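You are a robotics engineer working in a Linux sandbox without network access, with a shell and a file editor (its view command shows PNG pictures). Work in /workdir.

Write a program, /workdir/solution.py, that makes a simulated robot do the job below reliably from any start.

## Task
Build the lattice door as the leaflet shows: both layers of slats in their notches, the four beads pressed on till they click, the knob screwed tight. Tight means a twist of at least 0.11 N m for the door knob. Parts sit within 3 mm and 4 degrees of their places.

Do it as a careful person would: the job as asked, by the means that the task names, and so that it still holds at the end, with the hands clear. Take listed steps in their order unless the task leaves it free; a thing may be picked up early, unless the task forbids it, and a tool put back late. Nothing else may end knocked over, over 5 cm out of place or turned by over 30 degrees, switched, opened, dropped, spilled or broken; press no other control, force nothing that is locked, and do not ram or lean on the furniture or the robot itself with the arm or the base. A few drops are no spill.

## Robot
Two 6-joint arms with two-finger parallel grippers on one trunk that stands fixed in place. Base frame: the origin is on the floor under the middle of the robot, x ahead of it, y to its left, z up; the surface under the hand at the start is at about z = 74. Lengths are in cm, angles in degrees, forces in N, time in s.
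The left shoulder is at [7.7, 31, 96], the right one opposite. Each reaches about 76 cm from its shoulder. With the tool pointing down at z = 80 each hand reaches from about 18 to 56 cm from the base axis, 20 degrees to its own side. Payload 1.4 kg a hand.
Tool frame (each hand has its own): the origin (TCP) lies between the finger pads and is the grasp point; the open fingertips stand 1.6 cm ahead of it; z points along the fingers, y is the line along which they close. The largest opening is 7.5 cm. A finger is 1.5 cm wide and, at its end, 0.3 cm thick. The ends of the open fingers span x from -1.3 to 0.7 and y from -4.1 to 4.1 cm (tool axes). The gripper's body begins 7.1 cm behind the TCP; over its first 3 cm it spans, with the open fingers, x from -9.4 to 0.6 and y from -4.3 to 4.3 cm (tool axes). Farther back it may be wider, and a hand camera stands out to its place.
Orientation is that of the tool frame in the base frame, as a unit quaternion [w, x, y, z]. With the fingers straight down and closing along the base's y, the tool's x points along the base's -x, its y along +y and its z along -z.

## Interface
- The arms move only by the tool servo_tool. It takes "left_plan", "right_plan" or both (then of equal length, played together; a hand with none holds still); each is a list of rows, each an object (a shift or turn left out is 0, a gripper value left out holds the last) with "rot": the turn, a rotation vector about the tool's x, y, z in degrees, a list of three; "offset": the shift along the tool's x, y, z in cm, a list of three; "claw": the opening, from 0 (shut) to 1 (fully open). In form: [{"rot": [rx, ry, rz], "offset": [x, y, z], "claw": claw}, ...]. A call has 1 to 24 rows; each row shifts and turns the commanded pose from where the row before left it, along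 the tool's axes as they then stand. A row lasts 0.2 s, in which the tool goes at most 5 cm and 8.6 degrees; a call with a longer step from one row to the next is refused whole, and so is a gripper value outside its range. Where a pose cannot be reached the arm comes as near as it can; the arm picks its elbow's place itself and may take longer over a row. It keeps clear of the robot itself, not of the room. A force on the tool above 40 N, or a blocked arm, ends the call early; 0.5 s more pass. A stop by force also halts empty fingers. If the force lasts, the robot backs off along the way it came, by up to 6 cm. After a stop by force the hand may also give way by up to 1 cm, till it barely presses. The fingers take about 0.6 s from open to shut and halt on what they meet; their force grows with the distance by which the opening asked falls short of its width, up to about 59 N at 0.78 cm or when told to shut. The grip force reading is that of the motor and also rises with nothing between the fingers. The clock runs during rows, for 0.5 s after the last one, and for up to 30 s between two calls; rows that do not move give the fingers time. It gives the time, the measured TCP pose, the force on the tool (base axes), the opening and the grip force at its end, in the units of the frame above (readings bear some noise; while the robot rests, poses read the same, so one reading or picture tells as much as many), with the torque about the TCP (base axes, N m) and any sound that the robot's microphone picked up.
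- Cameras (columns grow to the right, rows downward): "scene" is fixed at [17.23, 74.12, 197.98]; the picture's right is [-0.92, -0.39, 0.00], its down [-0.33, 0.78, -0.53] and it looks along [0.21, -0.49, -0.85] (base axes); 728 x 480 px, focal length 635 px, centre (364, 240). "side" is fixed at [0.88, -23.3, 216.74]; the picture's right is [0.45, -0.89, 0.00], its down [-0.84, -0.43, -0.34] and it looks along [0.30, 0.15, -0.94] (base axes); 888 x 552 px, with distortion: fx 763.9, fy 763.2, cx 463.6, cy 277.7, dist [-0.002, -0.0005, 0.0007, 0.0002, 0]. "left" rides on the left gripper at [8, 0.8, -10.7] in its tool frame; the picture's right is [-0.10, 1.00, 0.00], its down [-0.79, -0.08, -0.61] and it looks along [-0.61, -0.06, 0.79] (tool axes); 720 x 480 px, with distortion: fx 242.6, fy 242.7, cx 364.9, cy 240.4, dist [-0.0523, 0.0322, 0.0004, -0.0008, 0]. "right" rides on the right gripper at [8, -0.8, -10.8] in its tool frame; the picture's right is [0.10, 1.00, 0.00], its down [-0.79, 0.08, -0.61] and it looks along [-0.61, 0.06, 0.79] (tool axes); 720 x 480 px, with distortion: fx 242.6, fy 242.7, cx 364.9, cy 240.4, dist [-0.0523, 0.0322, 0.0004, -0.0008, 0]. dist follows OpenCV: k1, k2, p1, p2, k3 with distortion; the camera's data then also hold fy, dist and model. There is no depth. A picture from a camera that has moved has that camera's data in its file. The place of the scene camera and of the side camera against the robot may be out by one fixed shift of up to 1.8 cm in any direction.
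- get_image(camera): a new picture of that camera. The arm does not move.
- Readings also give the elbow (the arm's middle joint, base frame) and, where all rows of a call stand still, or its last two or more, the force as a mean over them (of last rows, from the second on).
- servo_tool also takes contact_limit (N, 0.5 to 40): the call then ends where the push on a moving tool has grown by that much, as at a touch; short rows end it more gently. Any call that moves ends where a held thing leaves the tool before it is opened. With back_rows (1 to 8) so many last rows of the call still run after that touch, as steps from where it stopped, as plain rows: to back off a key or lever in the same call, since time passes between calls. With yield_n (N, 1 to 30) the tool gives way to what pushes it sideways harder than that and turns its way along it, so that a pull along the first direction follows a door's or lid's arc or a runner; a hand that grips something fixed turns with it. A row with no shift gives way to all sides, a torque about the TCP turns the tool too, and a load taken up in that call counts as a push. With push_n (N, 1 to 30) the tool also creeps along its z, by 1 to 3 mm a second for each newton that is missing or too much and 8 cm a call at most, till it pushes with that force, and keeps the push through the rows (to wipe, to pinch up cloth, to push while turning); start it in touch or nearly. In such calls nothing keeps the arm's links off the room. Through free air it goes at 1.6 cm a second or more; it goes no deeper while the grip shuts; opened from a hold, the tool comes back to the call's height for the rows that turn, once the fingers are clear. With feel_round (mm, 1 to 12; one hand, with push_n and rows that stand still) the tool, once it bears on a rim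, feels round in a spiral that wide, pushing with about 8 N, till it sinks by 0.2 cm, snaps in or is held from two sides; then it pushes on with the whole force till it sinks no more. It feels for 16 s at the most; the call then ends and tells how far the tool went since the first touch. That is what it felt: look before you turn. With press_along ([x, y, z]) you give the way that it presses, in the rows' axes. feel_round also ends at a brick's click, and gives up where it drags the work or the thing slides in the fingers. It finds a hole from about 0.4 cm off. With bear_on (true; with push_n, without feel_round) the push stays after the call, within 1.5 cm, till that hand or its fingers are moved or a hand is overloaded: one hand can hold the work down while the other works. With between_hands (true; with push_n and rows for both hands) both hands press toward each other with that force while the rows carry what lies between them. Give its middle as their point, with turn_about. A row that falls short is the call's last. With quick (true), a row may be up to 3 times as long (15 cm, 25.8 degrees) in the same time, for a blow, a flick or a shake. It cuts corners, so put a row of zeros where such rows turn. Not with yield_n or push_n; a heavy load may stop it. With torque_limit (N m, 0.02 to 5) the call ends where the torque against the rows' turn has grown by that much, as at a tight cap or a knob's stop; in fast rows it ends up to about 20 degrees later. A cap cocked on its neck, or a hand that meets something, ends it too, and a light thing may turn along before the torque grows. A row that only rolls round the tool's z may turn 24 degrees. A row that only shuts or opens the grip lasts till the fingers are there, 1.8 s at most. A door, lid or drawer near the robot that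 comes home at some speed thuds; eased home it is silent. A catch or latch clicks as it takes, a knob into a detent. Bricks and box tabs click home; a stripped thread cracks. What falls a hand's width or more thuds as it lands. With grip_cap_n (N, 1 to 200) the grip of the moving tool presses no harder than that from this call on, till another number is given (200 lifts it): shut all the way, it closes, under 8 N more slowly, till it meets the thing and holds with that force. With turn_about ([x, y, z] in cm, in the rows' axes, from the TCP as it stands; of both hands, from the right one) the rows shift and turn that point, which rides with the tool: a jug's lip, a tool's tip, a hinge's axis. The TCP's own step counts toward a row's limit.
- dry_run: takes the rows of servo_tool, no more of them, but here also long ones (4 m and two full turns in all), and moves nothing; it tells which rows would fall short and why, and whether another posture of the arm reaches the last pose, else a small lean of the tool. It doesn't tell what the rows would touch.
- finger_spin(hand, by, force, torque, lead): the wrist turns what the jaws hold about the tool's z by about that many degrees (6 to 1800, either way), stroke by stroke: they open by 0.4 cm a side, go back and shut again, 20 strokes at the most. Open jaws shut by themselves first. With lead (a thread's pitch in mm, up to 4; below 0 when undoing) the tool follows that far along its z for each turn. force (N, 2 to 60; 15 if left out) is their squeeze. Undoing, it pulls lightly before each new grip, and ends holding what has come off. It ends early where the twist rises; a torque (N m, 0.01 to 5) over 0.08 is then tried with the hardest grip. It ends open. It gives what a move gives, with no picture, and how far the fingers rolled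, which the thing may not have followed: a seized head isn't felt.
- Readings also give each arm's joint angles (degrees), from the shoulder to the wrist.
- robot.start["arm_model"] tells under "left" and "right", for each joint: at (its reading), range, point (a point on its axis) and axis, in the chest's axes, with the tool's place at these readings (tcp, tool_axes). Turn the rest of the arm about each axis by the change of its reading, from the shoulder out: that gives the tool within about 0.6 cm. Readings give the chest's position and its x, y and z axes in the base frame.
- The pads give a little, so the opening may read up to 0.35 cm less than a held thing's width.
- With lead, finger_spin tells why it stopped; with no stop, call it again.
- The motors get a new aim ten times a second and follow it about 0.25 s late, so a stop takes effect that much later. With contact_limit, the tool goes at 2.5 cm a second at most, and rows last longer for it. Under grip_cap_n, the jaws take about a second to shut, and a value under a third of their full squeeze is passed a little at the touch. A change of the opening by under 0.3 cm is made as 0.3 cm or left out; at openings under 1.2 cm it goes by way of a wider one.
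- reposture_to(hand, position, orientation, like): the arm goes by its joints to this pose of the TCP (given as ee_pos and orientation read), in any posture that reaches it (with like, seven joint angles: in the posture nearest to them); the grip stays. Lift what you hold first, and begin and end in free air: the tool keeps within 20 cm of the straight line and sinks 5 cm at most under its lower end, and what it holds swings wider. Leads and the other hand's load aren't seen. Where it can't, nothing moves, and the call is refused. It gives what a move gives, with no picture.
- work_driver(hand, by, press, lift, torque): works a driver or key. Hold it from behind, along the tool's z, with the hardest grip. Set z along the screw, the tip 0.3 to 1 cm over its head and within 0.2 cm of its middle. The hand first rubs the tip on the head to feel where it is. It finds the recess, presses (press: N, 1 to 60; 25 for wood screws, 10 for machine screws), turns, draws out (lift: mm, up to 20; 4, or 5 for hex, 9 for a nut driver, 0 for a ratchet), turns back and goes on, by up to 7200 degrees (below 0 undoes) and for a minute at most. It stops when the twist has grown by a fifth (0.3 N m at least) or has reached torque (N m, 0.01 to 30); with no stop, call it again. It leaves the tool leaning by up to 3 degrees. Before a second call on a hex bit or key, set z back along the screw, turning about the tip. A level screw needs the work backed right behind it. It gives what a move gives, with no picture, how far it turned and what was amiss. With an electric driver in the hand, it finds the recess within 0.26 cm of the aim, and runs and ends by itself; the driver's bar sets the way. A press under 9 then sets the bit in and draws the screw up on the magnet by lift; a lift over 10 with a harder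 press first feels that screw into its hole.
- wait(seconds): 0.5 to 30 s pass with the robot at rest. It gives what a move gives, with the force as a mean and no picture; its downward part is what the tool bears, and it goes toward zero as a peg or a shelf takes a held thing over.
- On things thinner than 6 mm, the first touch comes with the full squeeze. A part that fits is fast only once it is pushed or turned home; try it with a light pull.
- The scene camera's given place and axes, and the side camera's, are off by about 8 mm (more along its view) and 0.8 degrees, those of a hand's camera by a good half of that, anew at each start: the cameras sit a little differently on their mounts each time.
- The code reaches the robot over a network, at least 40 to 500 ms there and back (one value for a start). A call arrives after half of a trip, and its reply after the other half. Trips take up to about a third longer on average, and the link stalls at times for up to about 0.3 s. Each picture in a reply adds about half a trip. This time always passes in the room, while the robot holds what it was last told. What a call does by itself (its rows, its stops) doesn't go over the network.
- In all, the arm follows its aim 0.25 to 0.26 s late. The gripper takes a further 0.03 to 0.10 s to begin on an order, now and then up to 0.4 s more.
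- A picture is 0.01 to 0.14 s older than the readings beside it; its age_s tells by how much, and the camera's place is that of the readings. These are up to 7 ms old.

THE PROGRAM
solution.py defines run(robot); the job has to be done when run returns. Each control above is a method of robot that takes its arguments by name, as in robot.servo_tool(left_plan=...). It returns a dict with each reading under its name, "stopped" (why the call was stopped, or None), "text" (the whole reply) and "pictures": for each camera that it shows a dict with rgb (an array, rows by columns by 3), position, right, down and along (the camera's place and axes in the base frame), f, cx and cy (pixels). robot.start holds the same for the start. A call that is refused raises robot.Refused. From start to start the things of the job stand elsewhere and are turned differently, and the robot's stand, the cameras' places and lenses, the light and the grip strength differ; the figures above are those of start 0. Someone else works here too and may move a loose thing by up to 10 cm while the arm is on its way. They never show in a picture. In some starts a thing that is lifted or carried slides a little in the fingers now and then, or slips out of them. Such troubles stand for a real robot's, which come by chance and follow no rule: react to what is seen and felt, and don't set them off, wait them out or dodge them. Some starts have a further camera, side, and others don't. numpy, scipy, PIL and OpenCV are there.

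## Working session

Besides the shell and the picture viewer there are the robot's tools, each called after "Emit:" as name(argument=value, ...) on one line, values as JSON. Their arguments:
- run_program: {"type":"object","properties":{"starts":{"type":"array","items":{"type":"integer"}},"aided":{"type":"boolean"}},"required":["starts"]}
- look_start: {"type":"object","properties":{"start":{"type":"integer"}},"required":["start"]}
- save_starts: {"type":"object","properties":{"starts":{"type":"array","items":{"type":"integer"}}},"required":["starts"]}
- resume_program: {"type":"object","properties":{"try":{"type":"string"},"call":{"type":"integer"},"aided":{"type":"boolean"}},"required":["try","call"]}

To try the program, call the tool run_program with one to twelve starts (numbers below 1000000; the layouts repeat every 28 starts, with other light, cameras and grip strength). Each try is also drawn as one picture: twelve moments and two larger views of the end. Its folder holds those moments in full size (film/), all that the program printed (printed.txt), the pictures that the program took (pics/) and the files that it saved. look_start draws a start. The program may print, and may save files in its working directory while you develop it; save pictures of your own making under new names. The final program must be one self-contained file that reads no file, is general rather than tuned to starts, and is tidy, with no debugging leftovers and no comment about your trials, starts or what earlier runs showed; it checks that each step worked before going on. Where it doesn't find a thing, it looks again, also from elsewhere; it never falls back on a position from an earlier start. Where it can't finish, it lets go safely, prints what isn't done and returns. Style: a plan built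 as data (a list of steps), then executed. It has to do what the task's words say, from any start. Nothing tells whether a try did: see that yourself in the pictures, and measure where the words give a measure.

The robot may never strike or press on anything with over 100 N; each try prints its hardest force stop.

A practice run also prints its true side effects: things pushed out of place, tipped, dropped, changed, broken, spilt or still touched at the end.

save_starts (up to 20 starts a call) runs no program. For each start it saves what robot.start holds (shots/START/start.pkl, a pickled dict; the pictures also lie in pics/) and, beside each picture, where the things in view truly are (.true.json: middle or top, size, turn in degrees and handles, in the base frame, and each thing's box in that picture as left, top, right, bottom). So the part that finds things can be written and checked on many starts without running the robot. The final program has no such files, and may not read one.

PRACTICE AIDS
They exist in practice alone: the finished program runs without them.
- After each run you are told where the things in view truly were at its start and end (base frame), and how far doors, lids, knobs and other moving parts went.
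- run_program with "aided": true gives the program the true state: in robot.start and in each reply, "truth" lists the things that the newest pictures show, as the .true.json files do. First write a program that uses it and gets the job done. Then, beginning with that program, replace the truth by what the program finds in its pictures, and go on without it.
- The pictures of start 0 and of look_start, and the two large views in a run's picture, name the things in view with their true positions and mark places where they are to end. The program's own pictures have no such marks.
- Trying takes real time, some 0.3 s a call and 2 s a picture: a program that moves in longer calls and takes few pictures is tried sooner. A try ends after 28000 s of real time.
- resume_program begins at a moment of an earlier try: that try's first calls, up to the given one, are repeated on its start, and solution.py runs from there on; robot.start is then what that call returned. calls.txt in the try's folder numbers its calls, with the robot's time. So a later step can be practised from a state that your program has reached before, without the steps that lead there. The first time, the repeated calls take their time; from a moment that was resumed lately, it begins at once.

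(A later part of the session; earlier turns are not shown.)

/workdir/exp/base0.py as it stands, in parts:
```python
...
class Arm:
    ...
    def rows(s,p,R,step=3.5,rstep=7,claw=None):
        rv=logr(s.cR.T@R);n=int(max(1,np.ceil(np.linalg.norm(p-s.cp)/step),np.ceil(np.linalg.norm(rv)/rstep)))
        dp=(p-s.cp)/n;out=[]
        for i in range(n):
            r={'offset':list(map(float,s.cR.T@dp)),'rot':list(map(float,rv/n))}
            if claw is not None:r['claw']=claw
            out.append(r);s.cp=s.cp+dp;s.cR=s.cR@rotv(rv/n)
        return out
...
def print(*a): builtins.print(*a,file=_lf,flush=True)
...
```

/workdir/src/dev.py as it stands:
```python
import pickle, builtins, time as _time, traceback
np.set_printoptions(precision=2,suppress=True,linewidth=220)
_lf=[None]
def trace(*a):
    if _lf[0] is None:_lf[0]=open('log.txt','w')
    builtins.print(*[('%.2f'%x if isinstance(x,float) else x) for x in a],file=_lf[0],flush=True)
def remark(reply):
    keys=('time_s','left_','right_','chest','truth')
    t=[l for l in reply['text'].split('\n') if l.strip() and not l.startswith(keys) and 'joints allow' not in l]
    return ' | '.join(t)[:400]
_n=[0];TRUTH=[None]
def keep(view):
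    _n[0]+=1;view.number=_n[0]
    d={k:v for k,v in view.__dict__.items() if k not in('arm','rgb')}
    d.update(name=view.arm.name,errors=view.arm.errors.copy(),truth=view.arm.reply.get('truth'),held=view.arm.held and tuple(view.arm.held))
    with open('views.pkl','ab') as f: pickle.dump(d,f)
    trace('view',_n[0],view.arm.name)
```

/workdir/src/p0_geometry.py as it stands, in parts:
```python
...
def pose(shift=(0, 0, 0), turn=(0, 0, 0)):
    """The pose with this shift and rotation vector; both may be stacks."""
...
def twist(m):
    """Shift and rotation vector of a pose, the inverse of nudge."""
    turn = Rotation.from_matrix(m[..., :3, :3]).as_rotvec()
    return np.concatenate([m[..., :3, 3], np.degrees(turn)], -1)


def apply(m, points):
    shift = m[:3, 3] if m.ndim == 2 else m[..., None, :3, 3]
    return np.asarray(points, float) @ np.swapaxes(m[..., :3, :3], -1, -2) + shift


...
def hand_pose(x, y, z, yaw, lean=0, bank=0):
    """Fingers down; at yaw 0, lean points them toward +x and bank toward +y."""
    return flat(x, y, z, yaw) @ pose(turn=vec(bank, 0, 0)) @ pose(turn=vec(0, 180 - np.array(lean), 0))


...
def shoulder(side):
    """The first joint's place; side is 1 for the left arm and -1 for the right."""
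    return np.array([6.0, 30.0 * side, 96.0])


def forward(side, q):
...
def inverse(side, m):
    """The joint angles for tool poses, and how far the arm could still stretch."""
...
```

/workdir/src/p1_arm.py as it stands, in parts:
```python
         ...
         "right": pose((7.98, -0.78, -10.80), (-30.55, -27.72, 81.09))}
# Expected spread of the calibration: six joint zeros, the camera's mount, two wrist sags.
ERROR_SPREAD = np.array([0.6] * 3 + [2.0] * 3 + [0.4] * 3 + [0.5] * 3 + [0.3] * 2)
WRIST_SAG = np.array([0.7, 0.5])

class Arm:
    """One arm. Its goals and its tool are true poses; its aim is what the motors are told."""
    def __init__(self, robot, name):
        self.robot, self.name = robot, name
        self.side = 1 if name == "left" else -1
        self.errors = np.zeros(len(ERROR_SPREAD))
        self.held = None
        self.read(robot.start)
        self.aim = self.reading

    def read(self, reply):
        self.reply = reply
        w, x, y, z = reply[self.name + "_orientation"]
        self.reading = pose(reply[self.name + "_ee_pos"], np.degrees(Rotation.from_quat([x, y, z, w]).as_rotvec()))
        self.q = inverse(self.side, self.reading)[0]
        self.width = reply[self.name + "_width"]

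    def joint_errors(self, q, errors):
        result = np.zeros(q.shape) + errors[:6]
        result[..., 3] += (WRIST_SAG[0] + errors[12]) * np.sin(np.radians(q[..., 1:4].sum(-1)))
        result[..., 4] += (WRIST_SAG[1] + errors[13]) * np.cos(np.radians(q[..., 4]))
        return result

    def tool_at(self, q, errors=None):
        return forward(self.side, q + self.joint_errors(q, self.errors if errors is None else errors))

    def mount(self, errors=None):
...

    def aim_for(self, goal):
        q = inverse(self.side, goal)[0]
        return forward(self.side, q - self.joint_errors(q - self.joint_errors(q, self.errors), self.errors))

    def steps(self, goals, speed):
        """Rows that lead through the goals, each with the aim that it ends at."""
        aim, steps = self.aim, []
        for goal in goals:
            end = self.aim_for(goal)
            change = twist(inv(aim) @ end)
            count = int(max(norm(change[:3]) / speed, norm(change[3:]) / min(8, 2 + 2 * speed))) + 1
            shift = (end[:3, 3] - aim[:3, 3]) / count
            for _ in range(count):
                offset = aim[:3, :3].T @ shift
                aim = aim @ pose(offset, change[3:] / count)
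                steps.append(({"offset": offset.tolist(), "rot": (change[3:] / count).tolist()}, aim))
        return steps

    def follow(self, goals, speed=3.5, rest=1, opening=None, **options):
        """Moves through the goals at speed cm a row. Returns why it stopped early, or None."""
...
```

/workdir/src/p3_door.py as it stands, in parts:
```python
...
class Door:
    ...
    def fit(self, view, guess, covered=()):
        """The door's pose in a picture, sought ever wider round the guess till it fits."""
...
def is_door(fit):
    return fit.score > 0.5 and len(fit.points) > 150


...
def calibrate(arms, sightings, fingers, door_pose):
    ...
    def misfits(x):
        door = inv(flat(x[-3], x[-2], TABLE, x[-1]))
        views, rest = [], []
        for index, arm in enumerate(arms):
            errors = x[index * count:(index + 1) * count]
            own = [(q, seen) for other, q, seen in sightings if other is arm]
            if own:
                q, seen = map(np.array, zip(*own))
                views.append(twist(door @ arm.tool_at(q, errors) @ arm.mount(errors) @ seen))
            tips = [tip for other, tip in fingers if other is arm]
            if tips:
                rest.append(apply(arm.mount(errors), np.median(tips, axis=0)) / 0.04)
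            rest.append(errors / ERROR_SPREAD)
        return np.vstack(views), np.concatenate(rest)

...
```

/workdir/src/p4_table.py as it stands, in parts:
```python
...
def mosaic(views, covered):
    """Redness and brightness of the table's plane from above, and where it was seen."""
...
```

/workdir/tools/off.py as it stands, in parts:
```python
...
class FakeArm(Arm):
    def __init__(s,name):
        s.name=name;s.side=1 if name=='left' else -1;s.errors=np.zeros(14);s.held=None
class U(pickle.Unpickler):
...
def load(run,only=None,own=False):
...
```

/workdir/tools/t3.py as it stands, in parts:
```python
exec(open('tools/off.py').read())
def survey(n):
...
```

View /workdir/start0/pics/000_scene.png

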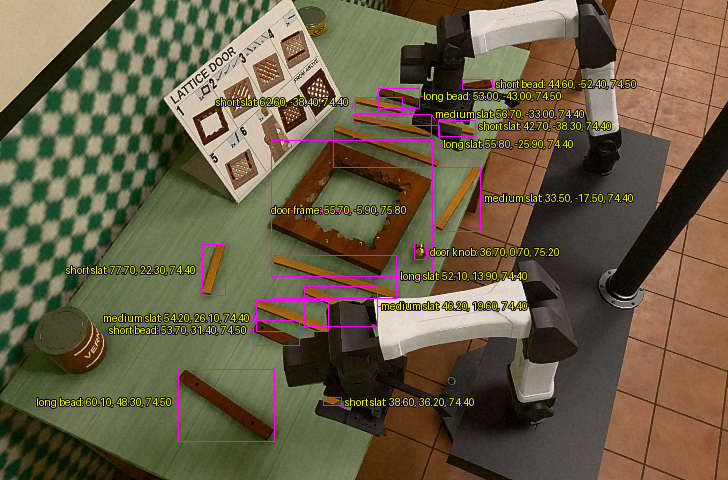

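```bash
cd /workdir; python3 -c "
import json
t=json.load(open('shots/0/pics/000_scene.true.json'))
for x in t['things']: print(x)
print({k:v for k,v in t.items() if k!='things'})
"; ls pics shots exp v | head -120; cat tools/r1.py tools/lay2.py
```

```text
{'name': 'door frame', 'centre': [55.7, -5.9, 75.8], 'size': [28.7, 28.0, 3.5], 'yaw': -94.0, 'tilt': 0, 'foot_top_z': [74.0, 77.5], 'box': [271, 140, 432, 276]}
{'name': 'long slat', 'centre': [52.1, 13.9, 74.4], 'size': [28.6, 1.8, 0.9], 'yaw': 4.0, 'tilt': 0, 'foot_top_z': [74.0, 74.9], 'box': [273, 255, 396, 298]}
{'name': 'medium slat', 'centre': [46.2, 19.6, 74.4], 'size': [20.6, 1.8, 0.9], 'yaw': -3.0, 'tilt': 0, 'foot_top_z': [74.0, 74.9], 'box': [304, 286, 377, 326]}
{'name': 'medium slat', 'centre': [54.2, 26.1, 74.4], 'size': [20.6, 1.8, 0.9], 'yaw': 1.0, 'tilt': 0, 'foot_top_z': [74.0, 74.9], 'box': [256, 300, 328, 331]}
{'name': 'short slat', 'centre': [38.6, 36.2, 74.4], 'size': [12.6, 1.8, 0.9], 'yaw': 56.0, 'tilt': 0, 'foot_top_z': [74.0, 74.9], 'box': [323, 397, 341, 405]}
{'name': 'short slat', 'centre': [77.7, 22.3, 74.4], 'size': [12.6, 1.8, 0.9], 'yaw': -75.0, 'tilt': 0, 'foot_top_z': [74.0, 74.9], 'box': [202, 244, 225, 295]}
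{'name': 'long slat', 'centre': [55.8, -25.9, 74.4], 'size': [28.6, 1.8, 0.9], 'yaw': -2.0, 'tilt': 0, 'foot_top_z': [74.0, 74.9], 'box': [333, 125, 439, 167]}
{'name': 'medium slat', 'centre': [56.7, -33.0, 74.4], 'size': [20.6, 1.8, 0.9], 'yaw': 6.0, 'tilt': 0, 'foot_top_z': [74.0, 74.9], 'box': [353, 114, 431, 137]}
{'name': 'medium slat', 'centre': [33.5, -17.5, 74.4], 'size': [20.6, 1.8, 0.9], 'yaw': 82.0, 'tilt': 0, 'foot_top_z': [74.0, 74.9], 'box': [435, 167, 480, 231]}
{'name': 'short slat', 'centre': [42.7, -38.3, 74.4], 'size': [12.6, 1.8, 0.9], 'yaw': -175.0, 'tilt': 0, 'foot_top_z': [74.0, 74.9], 'box': [438, 120, 475, 136]}
{'name': 'short slat', 'centre': [62.6, -38.4, 74.4], 'size': [12.6, 1.8, 0.9], 'yaw': 5.0, 'tilt': 0, 'foot_top_z': [74.0, 74.9], 'box': [355, 97, 402, 113]}
{'name': 'long bead', 'centre': [60.1, 48.3, 74.5], 'size': [22.4, 2.4, 1.0], 'yaw': -10.0, 'tilt': 0, 'foot_top_z': [74.0, 75.0], 'box': [178, 369, 274, 441]}
{'name': 'short bead', 'centre': [53.7, 31.4, 74.5], 'size': [2.4, 17.5, 1.0], 'yaw': 87.0, 'tilt': 0, 'foot_top_z': [74.0, 75.0], 'box': [253, 320, 299, 345]}
{'name': 'long bead', 'centre': [53.0, -43.0, 74.5], 'size': [22.4, 2.4, 1.0], 'yaw': 0.0, 'tilt': 0, 'foot_top_z': [74.0, 75.0], 'box': [378, 88, 419, 108]}
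{'name': 'short bead', 'centre': [44.6, -52.4, 74.5], 'size': [2.4, 17.5, 1.0], 'yaw': -54.0, 'tilt': 0, 'foot_top_z': [74.0, 75.0], 'box': [462, 79, 492, 89]}
{'name': 'door knob', 'centre': [36.7, 0.7, 75.2], 'size': [2.5, 2.5, 3.3], 'yaw': -68.0, 'tilt': 84, 'foot_top_z': [73.8, 76.6], 'box': [414, 243, 426, 259]}
{'time_s': 0.0}
exp:
base0.py
e1.py
e2.py
e3.py
e4.py
e5.py
e6.py
kin.py

pics:

shots:
0
1
10
11
12
13
14
15
16
17
18
19
2
20
21
22
23
24
25
26
27
3
4
5
6
7
8
9

v:
a.png
b.png
cal.pkl
fits.pkl
fits2.pkl
fits3_1.0.pkl
fits3_1.6.pkl
fits3_2.2.pkl
lay.png
leaf.png
sc1.png
sc2.png
sight.pkl
from g import *
SH={'left':np.array([6.,30,96]),'right':np.array([6.,-30,96])}
LO=np.array([-148,-88,2,-88,2,-118.]);HI=np.array([173,118,175,88,178,118.])
def ik(h,M):
    s=1 if h=='right' else -1
    R=M[...,:3,:3];W=M[...,:3,3]-R@np.array([4.42,0,16.63])-SH[h]
    az=np.arctan2(W[...,1],W[...,0]);er=np.stack([np.cos(az),np.sin(az),0*az],-1);en=np.stack([-er[...,1],er[...,0],0*az],-1)
    z=R[...,2];side=np.arcsin(np.clip((z*en).sum(-1),-1,1));pit=np.arctan2((z*er).sum(-1),z[...,2])%(2*np.pi)
    r=np.hypot(W[...,0],W[...,1])-2-7.4*np.sin(pit);hh=W[...,2]-7.4*np.cos(pit)
    d=np.hypot(r,hh);a,b=26.40,25.23
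    el=np.arccos(np.clip((d*d-a*a-b*b)/(2*a*b),-1,1));q2=np.degrees(np.arctan2(r,hh)-np.arctan2(b*np.sin(el),a+b*np.cos(el)))
    q4=np.degrees(el)+13.78
    ax6=np.cross(z,en);ax6/=np.linalg.norm(ax6,axis=-1,keepdims=True);y0=np.cross(ax6,z)
    roll=np.degrees(np.arctan2((R[...,1]*ax6).sum(-1),(R[...,1]*y0).sum(-1)))
    return np.stack([s*np.degrees(az),q2,q4,np.degrees(pit)-q2-q4,90-s*np.degrees(side),s*roll],-1),a+b-d
def marg(h,M):
    q,sl=ik(h,M);m=np.minimum(sl-1,(np.minimum(q-LO,HI-q).min(-1)-5)/3)
    return np.minimum(m,M[...,0,3]-np.where(abs(abs(M[...,1,3])-30)<14,22.5,19))
def grasps(smax,pm):
    G=[];P=[]
    for d in(0,180):
        for s in np.linspace(-smax,smax,7):
            for ph in np.arange(-20,pm+1,5):
                G.append(T(rotv([0,0,d]))@T(p=[s,0,1.7])@T(np.diag([1.,-1,-1]))@T(rotv([0,-ph,0])));P.append((d,s,ph))
    return np.array(G),np.array(P)
def P2(x,y,yaw,z=74): return T(rotv([0,0,yaw]),[x,y,z])
LEN={'long slat':28.6,'medium slat':20.6,'short slat':12.6,'long bead':22.4,'short bead':17.5}
def slots():
    o=[]
    for l,(a,z) in enumerate(((45,.8),(135,1.7))):
        for k in range(-2,3): o.append((['long slat','medium slat','short slat'][abs(k)],P2(0,0,a,z)@T(p=[0,4*k,0]),[9,5,1][abs(k)],30+5*l))
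    for s in(1,-1):o.append(('long bead',P2(0,10*s,0,2.6),8,40))
    for s in(1,-1):o.append(('short bead',P2(10*s,0,90,2.6),6,40))
    return o
if __name__=='__main__':
  for i in range(28):
    t=json.load(open(f'shots/{i}/pics/000_scene.true.json'))['things']
    t=pickle.load(open('v/things.pkl','rb'))[i] if False else t
    out=[]
    for o in t:
        if o['name'] in LEN:
            yaw=o['yaw']+(90 if o['size'][0]<o['size'][1] else 0);M=P2(*o['centre'][:2],yaw)
            G,P=grasps(LEN[o['name']]/2-1.5,42)
            m=max(marg(h,M@G).max() for h in SH)
            if m<0.5: out.append(f"{o['name']} {o['centre'][:2]} {yaw} m{m:.1f}")
    f=t[0];F=P2(*f['centre'][:2],f['yaw'])
    ms=[]
    for x in(f['centre'][0],46,43,40):
        F[0,3]=min(x,f['centre'][0])
        mm=[max(marg(h,F@S@grasps(sm,pm)[0]).max() for h in SH) for n,S,sm,pm in slots()]
        ms.append('%.0f/%.0f'%(min(mm[:10]),min(mm[10:])))
    print(i,len(t),f['centre'][:2],f['yaw'],ms,out)
import json,glob,pickle,numpy as np,cv2
tiles=[]
for s in range(28):
    T={}
    for f in glob.glob(f'shots/{s}/pics/*.true.json'):
        for t in json.load(open(f))['things']:
            T[(t['name'],tuple(t['centre']))]=t
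    S=2.6
    im=np.full((int(95*S),int(150*S),3),255,np.uint8)
    P=lambda x,y:(int((75-y)*S),int((92-x)*S))
    for sy in (30,-30):
        cv2.circle(im,P(6,sy),3,(0,0,0),-1)
        cv2.circle(im,P(6,sy),int(55*S),(200,200,200),1)
    for t in T.values():
        a=np.radians(t['yaw']);u=np.array([np.cos(a),np.sin(a)]);v=np.array([-u[1],u[0]])
        c=np.array(t['centre'][:2]);sx,sy=t['size'][:2]
        pts=np.array([P(*(c+i*u*sx/2+j*v*sy/2)) for i,j in((1,1),(1,-1),(-1,-1),(-1,1))])
        col=(0,160,255) if 'slat' in t['name'] else (0,0,140) if 'bead' in t['name'] else (255,0,0) if 'knob' in t['name'] else (0,0,0)
        if 'frame' in t['name']:
            cv2.polylines(im,[pts],True,col,1); cv2.arrowedLine(im,P(*c),P(*(c+u*10)),(0,0,255),1)
        else: cv2.fillPoly(im,[pts],col)
    cv2.putText(im,str(s),(5,20),0,0.7,(0,0,0),2)
    cv2.rectangle(im,(0,0),(im.shape[1]-1,im.shape[0]-1),(0,0,0),1)
    tiles.append(im)
cv2.imwrite('v/lay.png',np.vstack([np.hstack(tiles[i*4:i*4+4]) for i in range(7)]))
t=[]
for s in range(28):
    d=pickle.load(open(f'shots/{s}/start.pkl','rb'))
    t.append(cv2.resize(d['pictures']['scene']['rgb'][...,::-1],(485,320),interpolation=cv2.INTER_AREA))
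cv2.imwrite('v/sc1.png',np.vstack([np.hstack(t[i*4:i*4+4]) for i in range(4)]))
cv2.imwrite('v/sc2.png',np.vstack([np.hstack(t[i*4:i*4+4]) for i in range(4,7)]))
d=pickle.load(open(f'shots/0/start.pkl','rb'))
cv2.imwrite('v/leaf.png',cv2.resize(d['pictures']['side']['rgb'][0:250,510:790,::-1],None,fx=5,fy=5,interpolation=cv2.INTER_CUBIC))
```

View /workdir/v/lay.png

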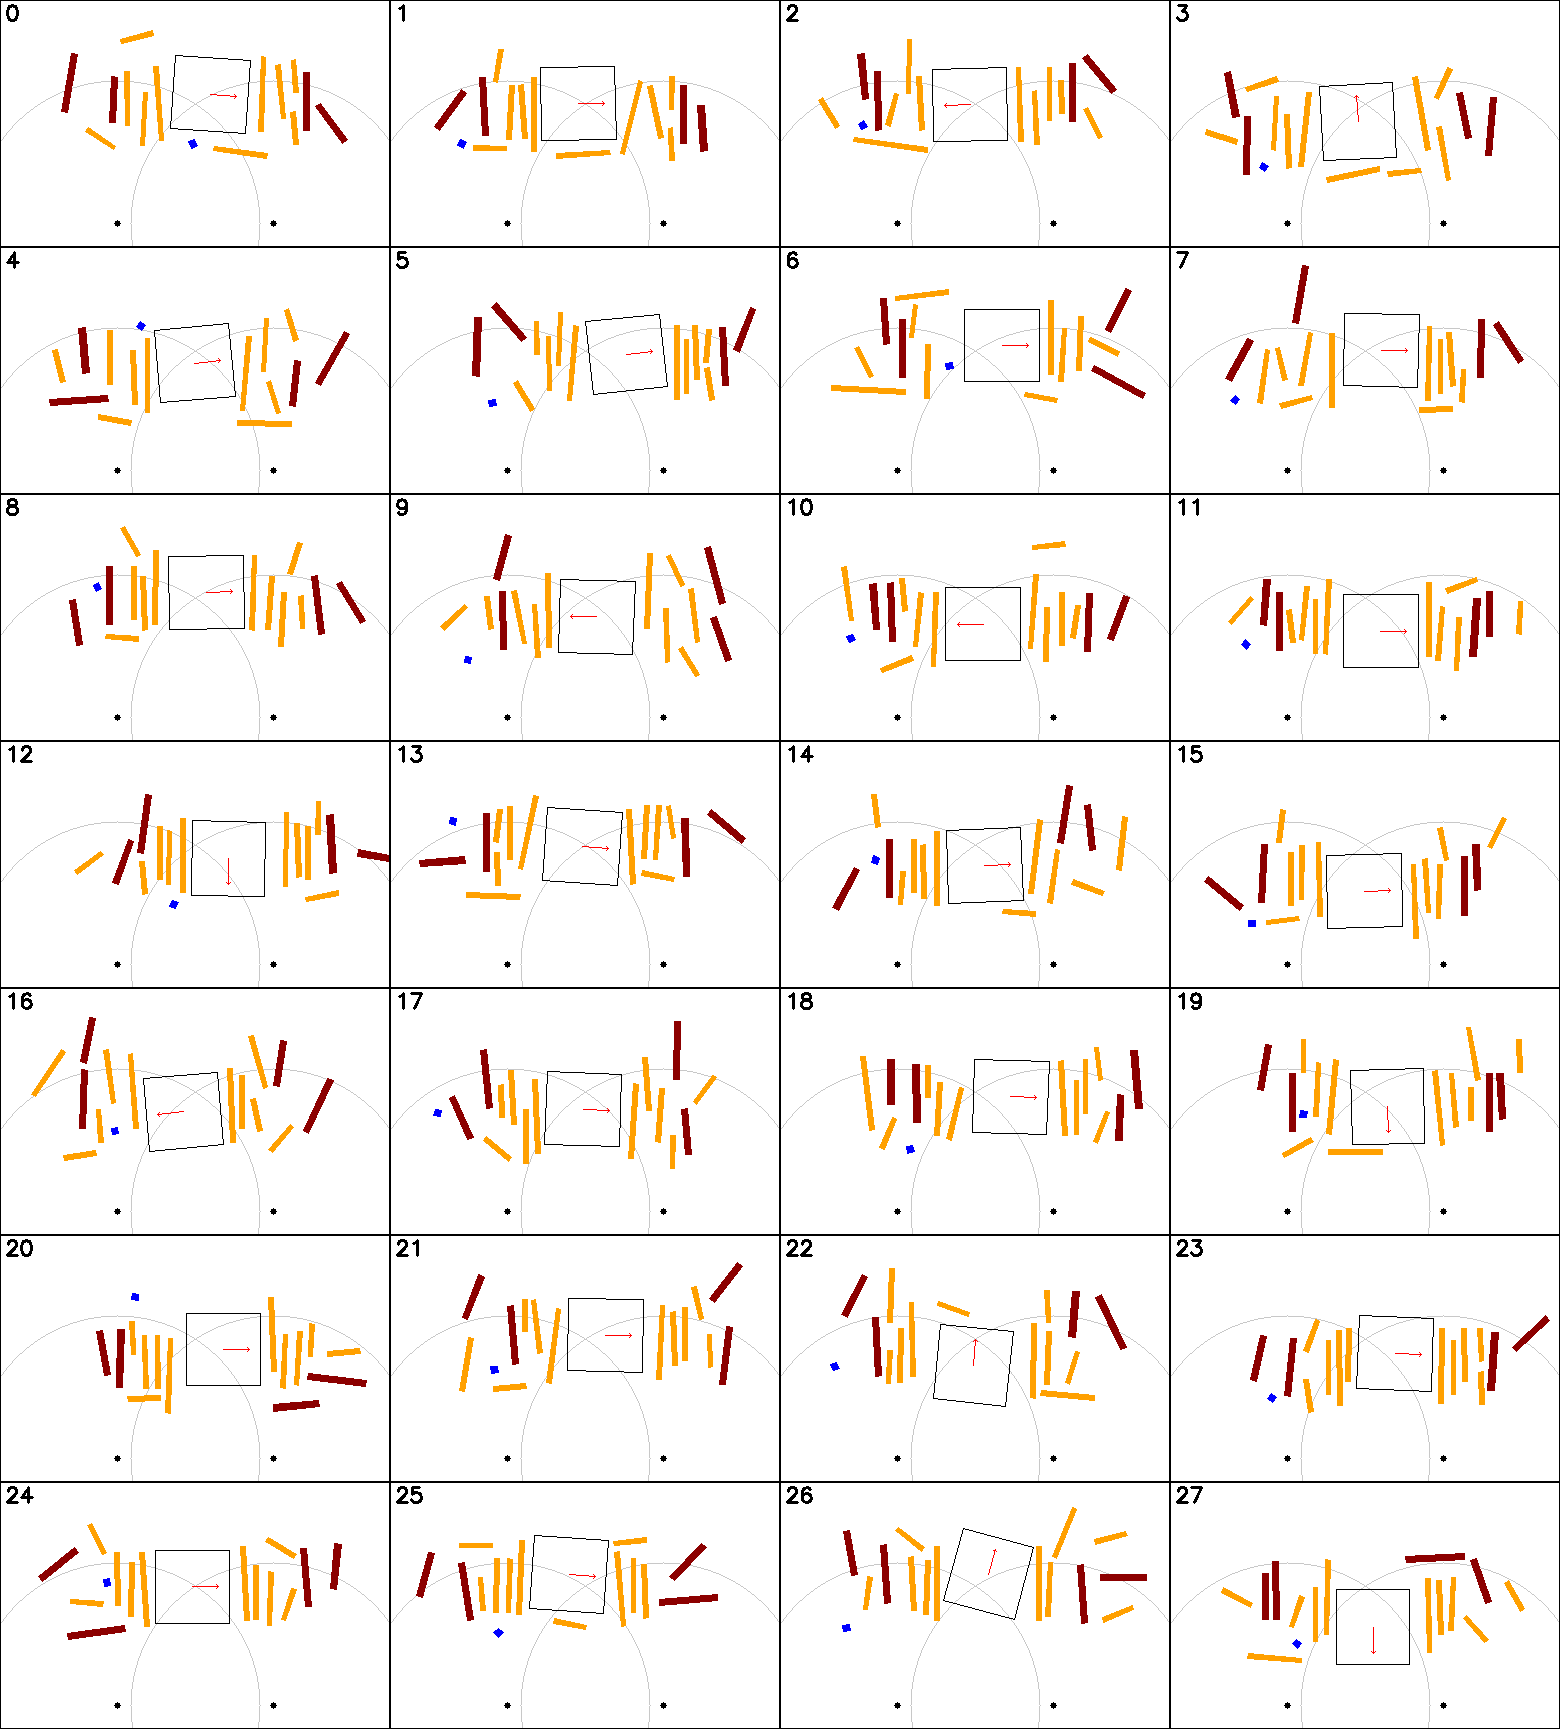

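View /workdir/v/leaf.png

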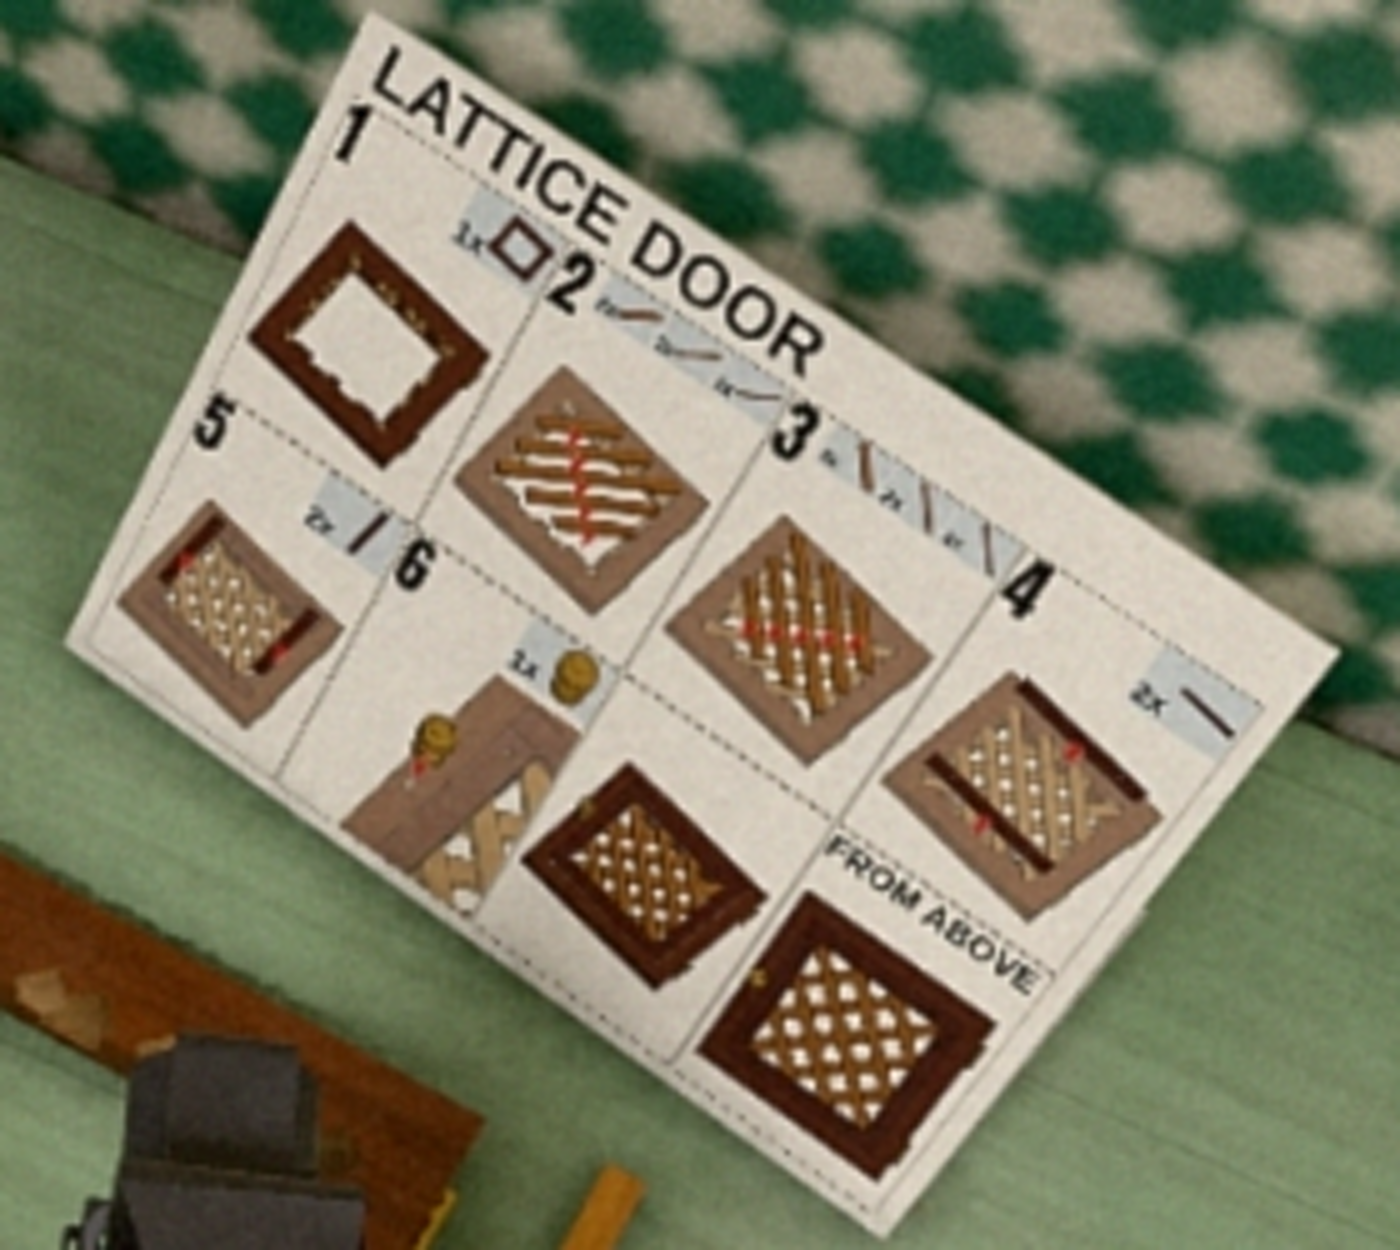

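```bash
cd /workdir; python3 - <<'E'
s=open('src/p1_arm.py').read()
s=s.replace('''# Expected spread of the calibration: six joint zeros, the camera's mount, two wrist sags.
ERROR_SPREAD = np.array([0.6] * 3 + [2.0] * 3 + [0.4] * 3 + [0.5] * 3 + [0.3] * 2)
WRIST_SAG = np.array([0.7, 0.5])''','''# The calibration: six joint zeros, the camera's mount, two wrist sags and the shoulder's two tilts.
USUAL_ERRORS = np.array([0.0] * 12 + [0.7, 0.5, 0.0, -1.0])
ERROR_SPREAD = np.array([0.6] * 3 + [2.0] * 3 + [0.4] * 3 + [0.5] * 3 + [0.3] * 2 + [0.4] * 2)''')
s=s.replace("self.errors = np.zeros(len(ERROR_SPREAD))","self.errors = USUAL_ERRORS")
s=s.replace("(WRIST_SAG[0] + errors[12])","errors[12]").replace("(WRIST_SAG[1] + errors[13])","errors[13]")
s=s.replace('''    def tool_at(self, q, errors=None):
        return forward(self.side, q + self.joint_errors(q, self.errors if errors is None else errors))
''','''    def tilt(self, errors):
        return pose(shoulder(self.side), (*errors[14:], 0)) @ pose(-shoulder(self.side))

    def tool_at(self, q, errors=None):
        errors = self.errors if errors is None else errors
        return self.tilt(errors) @ forward(self.side, q + self.joint_errors(q, errors))

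    def joints_for(self, goals):
        """The joints' readings at these true poses, and how far the arm could still stretch."""
        q, slack = inverse(self.side, inv(self.tilt(self.errors)) @ goals)
        return q - self.joint_errors(q - self.joint_errors(q, self.errors), self.errors), slack
''')
s=s.replace('''    def aim_for(self, goal):
        q = inverse(self.side, goal)[0]
        return forward(self.side, q - self.joint_errors(q - self.joint_errors(q, self.errors), self.errors))

''','')
s=s.replace("end = self.aim_for(goal)","end = forward(self.side, self.joints_for(goal)[0])")
open('src/p1_arm.py','w').write(s)
s=open('src/p3_door.py').read()
s=s.replace("rest.append(errors / ERROR_SPREAD)","rest.append((errors - USUAL_ERRORS) / ERROR_SPREAD)").replace("return fit.score > 0.5 and len(fit.points) > 150","return fit.score > 0.6 and len(fit.points) > 300")
open('src/p3_door.py','w').write(s)
s=open('tools/off.py').read()
s=s.replace("s.errors=np.zeros(14)","s.errors=USUAL_ERRORS")
open('tools/off.py','w').write(s)
E
python3 tools/t3.py; python3 -c "
import pickle,numpy as np
np.set_printoptions(precision=2,suppress=True,linewidth=220)
C=pickle.load(open('v/cal.pkl','rb'));E=np.array([c[0] for c in C.values()]);print(E.mean(0));print(E.std(0))"
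```

```text
  min 0.79  min 0.760 [np.float64(0.82), np.float64(0.77)] [0.14 0.58 2.42 0.14] err [-0.41 -0.84  0.8 ] mis [0.11 0.21] 3.7s
  min 0.75  min 0.765 [np.float64(0.85), np.float64(0.91)] [0.19 0.58 4.02 0.15] err [ 1.05 -0.09 -1.33] mis [0.11 0.27] 4.0s
  min 0.68  min 0.786 [np.float64(0.75), np.float64(0.8)] [-0.12  0.85  4.61  0.19] err [ 0.12 -0.69 -0.36] mis [0.12 0.17] 3.8s
  min 0.77  min 0.8112 [np.float64(0.83), np.float64(0.91)] [ 2.26 -0.03 -0.1   0.2 ] err [-0.53  0.13 -0.47] mis [0.08 0.15] 3.9s
  min 0.85  min 0.7915 [np.float64(0.92), np.float64(0.86)] [-0.04  0.35  4.49  0.07] err [-0.05 -0.67 -0.33] mis [0.1 0.2] 3.5s
  min 0.76  min 0.7722 [np.float64(0.8), np.float64(0.88)] [0.48 0.23 6.49 0.34] err [ 0.41 -0.15 -0.2 ] mis [0.09 0.16] 4.4s
  min 0.79  min 0.8125 [np.float64(0.8), np.float64(0.74)] [-0.03  0.86  4.32  0.08] err [-1.67 -0.14  1.41] mis [0.14 0.22] 4.2s
  min 0.77  min 0.8326 [np.float64(0.77), np.float64(0.84)] [0.6  0.17 5.9  0.23] err [-0.22  0.43  0.58] mis [0.11 0.23] 3.5s
  min 0.85  min 0.7627 [np.float64(0.86), np.float64(0.8)] [-0.1   0.12  2.28  0.04] err [ 0.43  0.6  -0.43] mis [0.11 0.15] 3.8s
  min 0.77  min 0.747 [np.float64(0.78), np.float64(0.83)] [-0.13  0.81  4.74  0.24] err [ 0.4   0.07 -0.78] mis [0.1  0.16] 3.8s
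  min 0.81  min 0.7810 [np.float64(0.92), np.float64(0.86)] [ 4.53  0.21  0.18 -0.1 ] err [-0.23  1.11 -0.53] mis [0.12 0.19] 4.2s
  min 0.81  min 0.813 [np.float64(0.88), np.float64(0.81)] [6.39 0.23 0.33 0.12] err [0.18 0.57 1.21] mis [0.09 0.16] 3.9s
[[ 0.03  0.66  0.08  0.61  0.32  0.45 -0.14 -0.02 -0.02  0.12  0.02 -0.15  0.62  0.51  0.2  -0.92]
 [ 0.06  0.62  0.25  0.3  -0.07 -0.52  0.12  0.01  0.12 -0.28 -0.17 -0.04  0.63  0.47 -0.14 -0.98]]
[[0.89 0.23 0.21 1.53 0.98 1.43 0.28 0.32 0.42 0.28 0.25 0.11 0.14 0.08 0.13 0.18]
 [0.66 0.19 0.33 1.31 1.45 1.78 0.36 0.27 0.36 0.19 0.22 0.13 0.17 0.05 0.14 0.2 ]]
```

```bash
cd /workdir; sed -i 's/^USUAL_ERRORS = .*/USUAL_ERRORS = np.array([0.0, 0.7, 0.2, 0.3] + [0.0] * 8 + [0.6, 0.5, 0.0, -1.0])/; s/^ERROR_SPREAD = .*/ERROR_SPREAD = np.array([0.7, 0.4, 0.4] + [1.8] * 3 + [0.4] * 3 + [0.4] * 3 + [0.25] * 2 + [0.3] * 2)/' src/p1_arm.py; python3 tools/t3.py | cut -c1-200 | awk '{print $(NF-9),$(NF-8),$(NF-7),$(NF-6),$(NF-5),$(NF-4),$(NF-3),$(NF-2),$(NF-1)}'
cat > tools/t6.py <<'E'
exec(open('tools/off.py').read())
ims=[];C=pickle.load(open('v/cal.pkl','rb'))
for n in (0,3,6,12,25,27):
    arms,V=load(f'runs/010_start{n}')
    for a,e in zip(arms,C[n][0]):a.errors=e
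    c,seen=mosaic(V[:6]+V[12:18],[apply(C[n][1],FRAME_BOX)])
    im=np.dstack([np.clip(128+c[...,1]*90,0,255)*seen,np.clip(128+c[...,1]*90,0,255)*seen,np.clip(128+c[...,0]*200,0,255)*seen])
    ims.append(im[::-1,::-1].astype(np.uint8))
cv2.imwrite('v/a.png',np.vstack([np.hstack(ims[i:i+2]) for i in(0,2,4)]))
E
python3 tools/t6.py
```

```text
2.43 0.15] err [-0.42 -0.82 0.82] mis [0.11 0.22]
0.15] err [ 1.06 -0.07 -1.35] mis [0.11 0.27]
0.19] err [ 0.11 -0.69 -0.35] mis [0.12 0.17]
2.25 -0.02] err [-0.54 0.11 -0.45] mis [0.08 0.14]
4.51 0.06] err [-0.05 -0.59 -0.32] mis [0.1 0.21]
0.35] err [ 0.44 -0.16 -0.22] mis [0.09 0.19]
4.32 0.08] err [-1.7 -0.15 1.44] mis [0.14 0.22]
0.23] err [-0.23 0.45 0.6 ] mis [0.11 0.23]
err [ 0.41 0.57 -0.4 ] mis [0.11 0.15]
0.24] err [ 0.38 0.08 -0.76] mis [0.1 0.17]
-0.11] err [-0.23 1.06 -0.54] mis [0.12 0.2 ]
0.34 0.13] err [0.21 0.57 1.21] mis [0.09 0.16]
```

View /workdir/v/a.png

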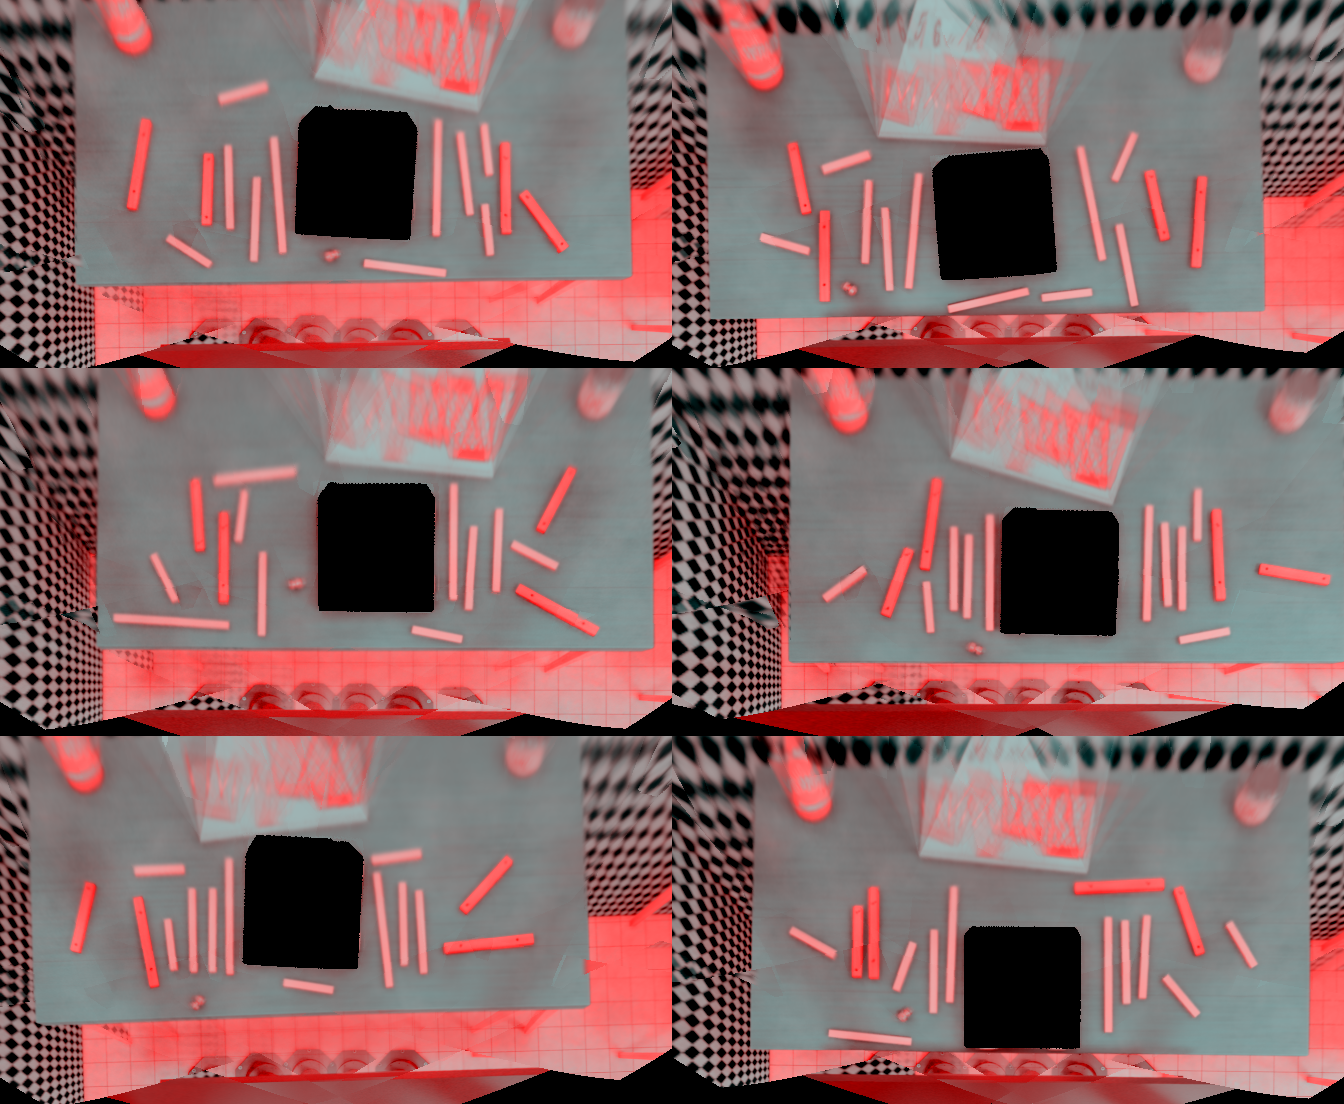

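```bash
cd /workdir; cat > exp/e7.py <<'E'
def run(robot):
    a=Arm(robot,'left');b=Arm(robot,'right')
    b.follow([hand_pose(28,-45,95,-20)])
    out=[]
    for y in(-5,5,15,22,30,38,46,55):
        a.follow([hand_pose(33,y,90,0)])
        for z in(75.7,84):
            for yaw in(-135,-90,-45,0,45,90,135):
                for lean in(-20,0,25):
                    xs=np.arange(32,9,-1.)
                    G=[hand_pose(x,y,z,yaw,lean) for x in xs];aim=a.aim;rows=[]
                    for g in G:
                        t=twist(inv(aim)@g);rows.append(dict(offset=t[:3].tolist(),rot=t[3:].tolist()));aim=g
                    try: r=robot.dry_run(left_plan=rows)['text']
                    except Exception as e: r='REF '+str(e)
                    out.append(((y,z,yaw,lean),r))
    pickle.dump(out,open('out.pkl','wb'))
E
cat src/p0_geometry.py src/dev.py src/p1_arm.py exp/e7.py > solution.py
```

```text
(no output)
```

Emit:
run_program(starts=[15], aided=true)

```text
start 15: the program ran to its end; ended at 36 s after 345 calls; force stops 0; side effects: none; picture: runs/011_start15/film.png
truly, at the start (base frame, cm): door frame middle [34.3, 0.2, 75.8], turned -89.0 degrees; long slat middle [38.8, 17.6, 74.4], turned 1.0 degrees; medium slat middle [41.4, 24.3, 74.4], turned -1.0 degrees; medium slat middle [39.0, 28.5, 74.4], turned 0.0 degrees; short slat middle [22.9, 31.7, 74.4], turned 97.0 degrees; short slat middle [59.2, 32.2, 74.4], turned 173.0 degrees; long slat middle [30.2, -19.1, 74.4], turned -178.0 degrees; medium slat middle [36.4, -23.7, 74.4], turned 4.0 degrees; medium slat middle [34.1, -28.6, 74.4], turned -2.0 degrees; short slat middle [56.7, -50.8, 74.4], turned -27.0 degrees; short slat middle [52.4, -30.1, 74.4],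 turned 12.0 degrees; long bead middle [41.1, 39.2, 74.5], turned 177.0 degrees; short bead middle [33.3, 54.2, 74.5], turned 140.0 degrees; long bead middle [36.2, -38.3, 74.5], turned 0.0 degrees; short bead middle [43.4, -43.0, 74.5], turned -88.0 degrees; door knob middle [21.8, 43.4, 75.2], turned 179.0 degrees
truly, at the end (base frame, cm): door frame middle [34.3, 0.2, 75.8], turned -89.0 degrees; long slat middle [38.8, 17.6, 74.4], turned 1.0 degrees; medium slat middle [41.4, 24.3, 74.4], turned -1.0 degrees; medium slat middle [39.0, 28.5, 74.4], turned 0.0 degrees; short slat middle [22.9, 31.7, 74.4], turned 97.0 degrees; short slat middle [59.2, 32.2, 74.4], turned 173.0 degrees; long slat middle [30.2, -19.1, 74.4], turned -178.0 degrees; medium slat middle [36.4, -23.7, 74.4], turned 4.0 degrees; medium slat middle [34.1, -28.6, 74.4], turned -2.0 degrees; short slat middle [56.7, -50.8, 74.4], turned -27.0 degrees; short slat middle [52.4, -30.1, 74.4], turned 12.0 degrees; long bead middle [41.1, 39.2, 74.5], turned 177.0 degrees; short bead middle [33.3, 54.2, 74.5], turned 140.0 degrees; long bead middle [36.2, -38.3, 74.5], turned 0.0 degrees; short bead middle [43.4, -43.0, 74.5], turned -88.0 degrees; door knob middle [21.8, 43.4, 75.2], turned 179.0 degrees
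```

```bash
cd /workdir; ls runs | tail -1; python3 -c "
import pickle,glob
o=pickle.load(open(sorted(glob.glob('runs/011*'))[0]+'/out.pkl','rb'))
for k,r in o[::23]:print(k,r[:330].replace('\n',' | '))"
```

```text
011_start15
(-5, 75.7, -135, -20) left hand would fall short: row 6, 7, 8, 9, 10, 11, 12, 13, 14, 15, 16, 17, 18, 19, 20, 21, 22, 23 (row 6: the arm would meet the robot's body; short by 1.1 cm and 0.0 degrees; no clear posture reaches the last pose from here)
(-5, 84, -135, 25) left hand would fall short: row 13, 14, 15, 16, 17, 18, 19, 20, 21, 22, 23 (row 13: the arm would meet the robot's body; short by 1.0 cm and 0.0 degrees; no clear posture reaches the last pose from here)
(5, 75.7, -90, 0) left hand would fall short: row 11, 12, 13, 14, 15, 16, 17, 18, 19, 20, 21, 22, 23 (row 11: the arm would meet the robot's body; short by 0.7 cm and 0.0 degrees; no clear posture reaches the last pose from here)
(5, 84, -45, -20) left hand would fall short: row 14, 15, 16, 17, 18, 19, 20, 21, 22, 23 (row 14: the arm would meet the robot's body; short by 1.1 cm and 0.0 degrees; no clear posture reaches the last pose from here)
(15, 75.7, -45, 25) left hand would fall short: row 7, 8, 9, 10, 11, 12, 13, 14, 15, 16, 17, 18, 19, 20, 21, 22, 23 (row 7: the arm would meet the robot's body; short by 0.6 cm and 0.0 degrees; no clear posture reaches the last pose from here)
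(15, 84, 0, 0) left hand would fall short: row 17, 18, 19, 20, 21, 22, 23 (row 17: the arm would meet the robot's body; short by 1.2 cm and 0.0 degrees; no clear posture reaches the last pose from here)
(22, 75.7, 45, -20) left hand would fall short: row 14, 15, 16, 17, 18, 19, 20, 21, 22, 23 (row 14: the arm would meet the robot's body; short by 1.0 cm and 0.0 degrees; no clear posture reaches the last pose from here)
(22, 84, 45, 25) left hand would fall short: row 13, 14, 15, 16, 17, 18, 19, 20, 21, 22, 23 (row 13: the arm would meet the robot's body; short by 1.0 cm and 0.0 degrees; no clear posture reaches the last pose from here)
(30, 75.7, 90, 0) left hand would fall short: row 11, 12, 13, 14, 15, 16, 17, 18, 19, 20, 21, 22, 23 (row 11: the arm would meet the robot's body; short by 0.7 cm and 0.0 degrees; no clear posture reaches the last pose from here)
(30, 84, 135, -20) left hand would fall short: row 6, 7, 8, 9, 10, 11, 12, 13, 14, 15, 16, 17, 18, 19, 20, 21, 22, 23 (row 6: the arm would meet the robot's body; short by 1.1 cm and 0.0 degrees; no clear posture reaches the last pose from here)
(38, 75.7, 135, 25) left hand would fall short: row 1, 2, 3, 4, 5, 6, 7, 8, 9, 10, 11, 12, 13, 14, 15, 16, 17, 18, 19, 20, 21, 22, 23 (row 1: joint 6 at its end (1 is at the shoulder); short by 0.7 cm and 7.0 degrees; no clear posture reaches the last pose from here)
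(46, 75.7, -135, 0) left hand would fall short: row 1, 2, 3, 4, 5, 6, 7, 8, 9, 10, 11, 12, 13, 14, 15, 16, 17, 18, 19, 20, 21, 22, 23 (row 1: joint 6 at its end (1 is at the shoulder); short by 4.3 cm and 41.0 degrees; no clear posture reaches the last pose from here)
(46, 84, -90, -20) left hand would fall short: row 11, 12, 13, 14, 15, 16, 17, 18, 19, 20, 21, 22, 23 (row 11: the arm would meet the robot's body; short by 0.6 cm and 0.0 degrees; no clear posture reaches the last pose from here)
(55, 75.7, -90, 25) left hand would fall short: row 1, 2, 3, 4, 5, 6, 7, 8, 9, 10, 11, 12, 13, 14, 15, 16, 17, 18, 19, 20, 21, 22, 23 (row 1: joint 6 at its end (1 is at the shoulder); short by 3.0 cm and 19.0 degrees; no clear posture reaches the last pose from here)
(55, 84, -45, 0) every row is in reach
```

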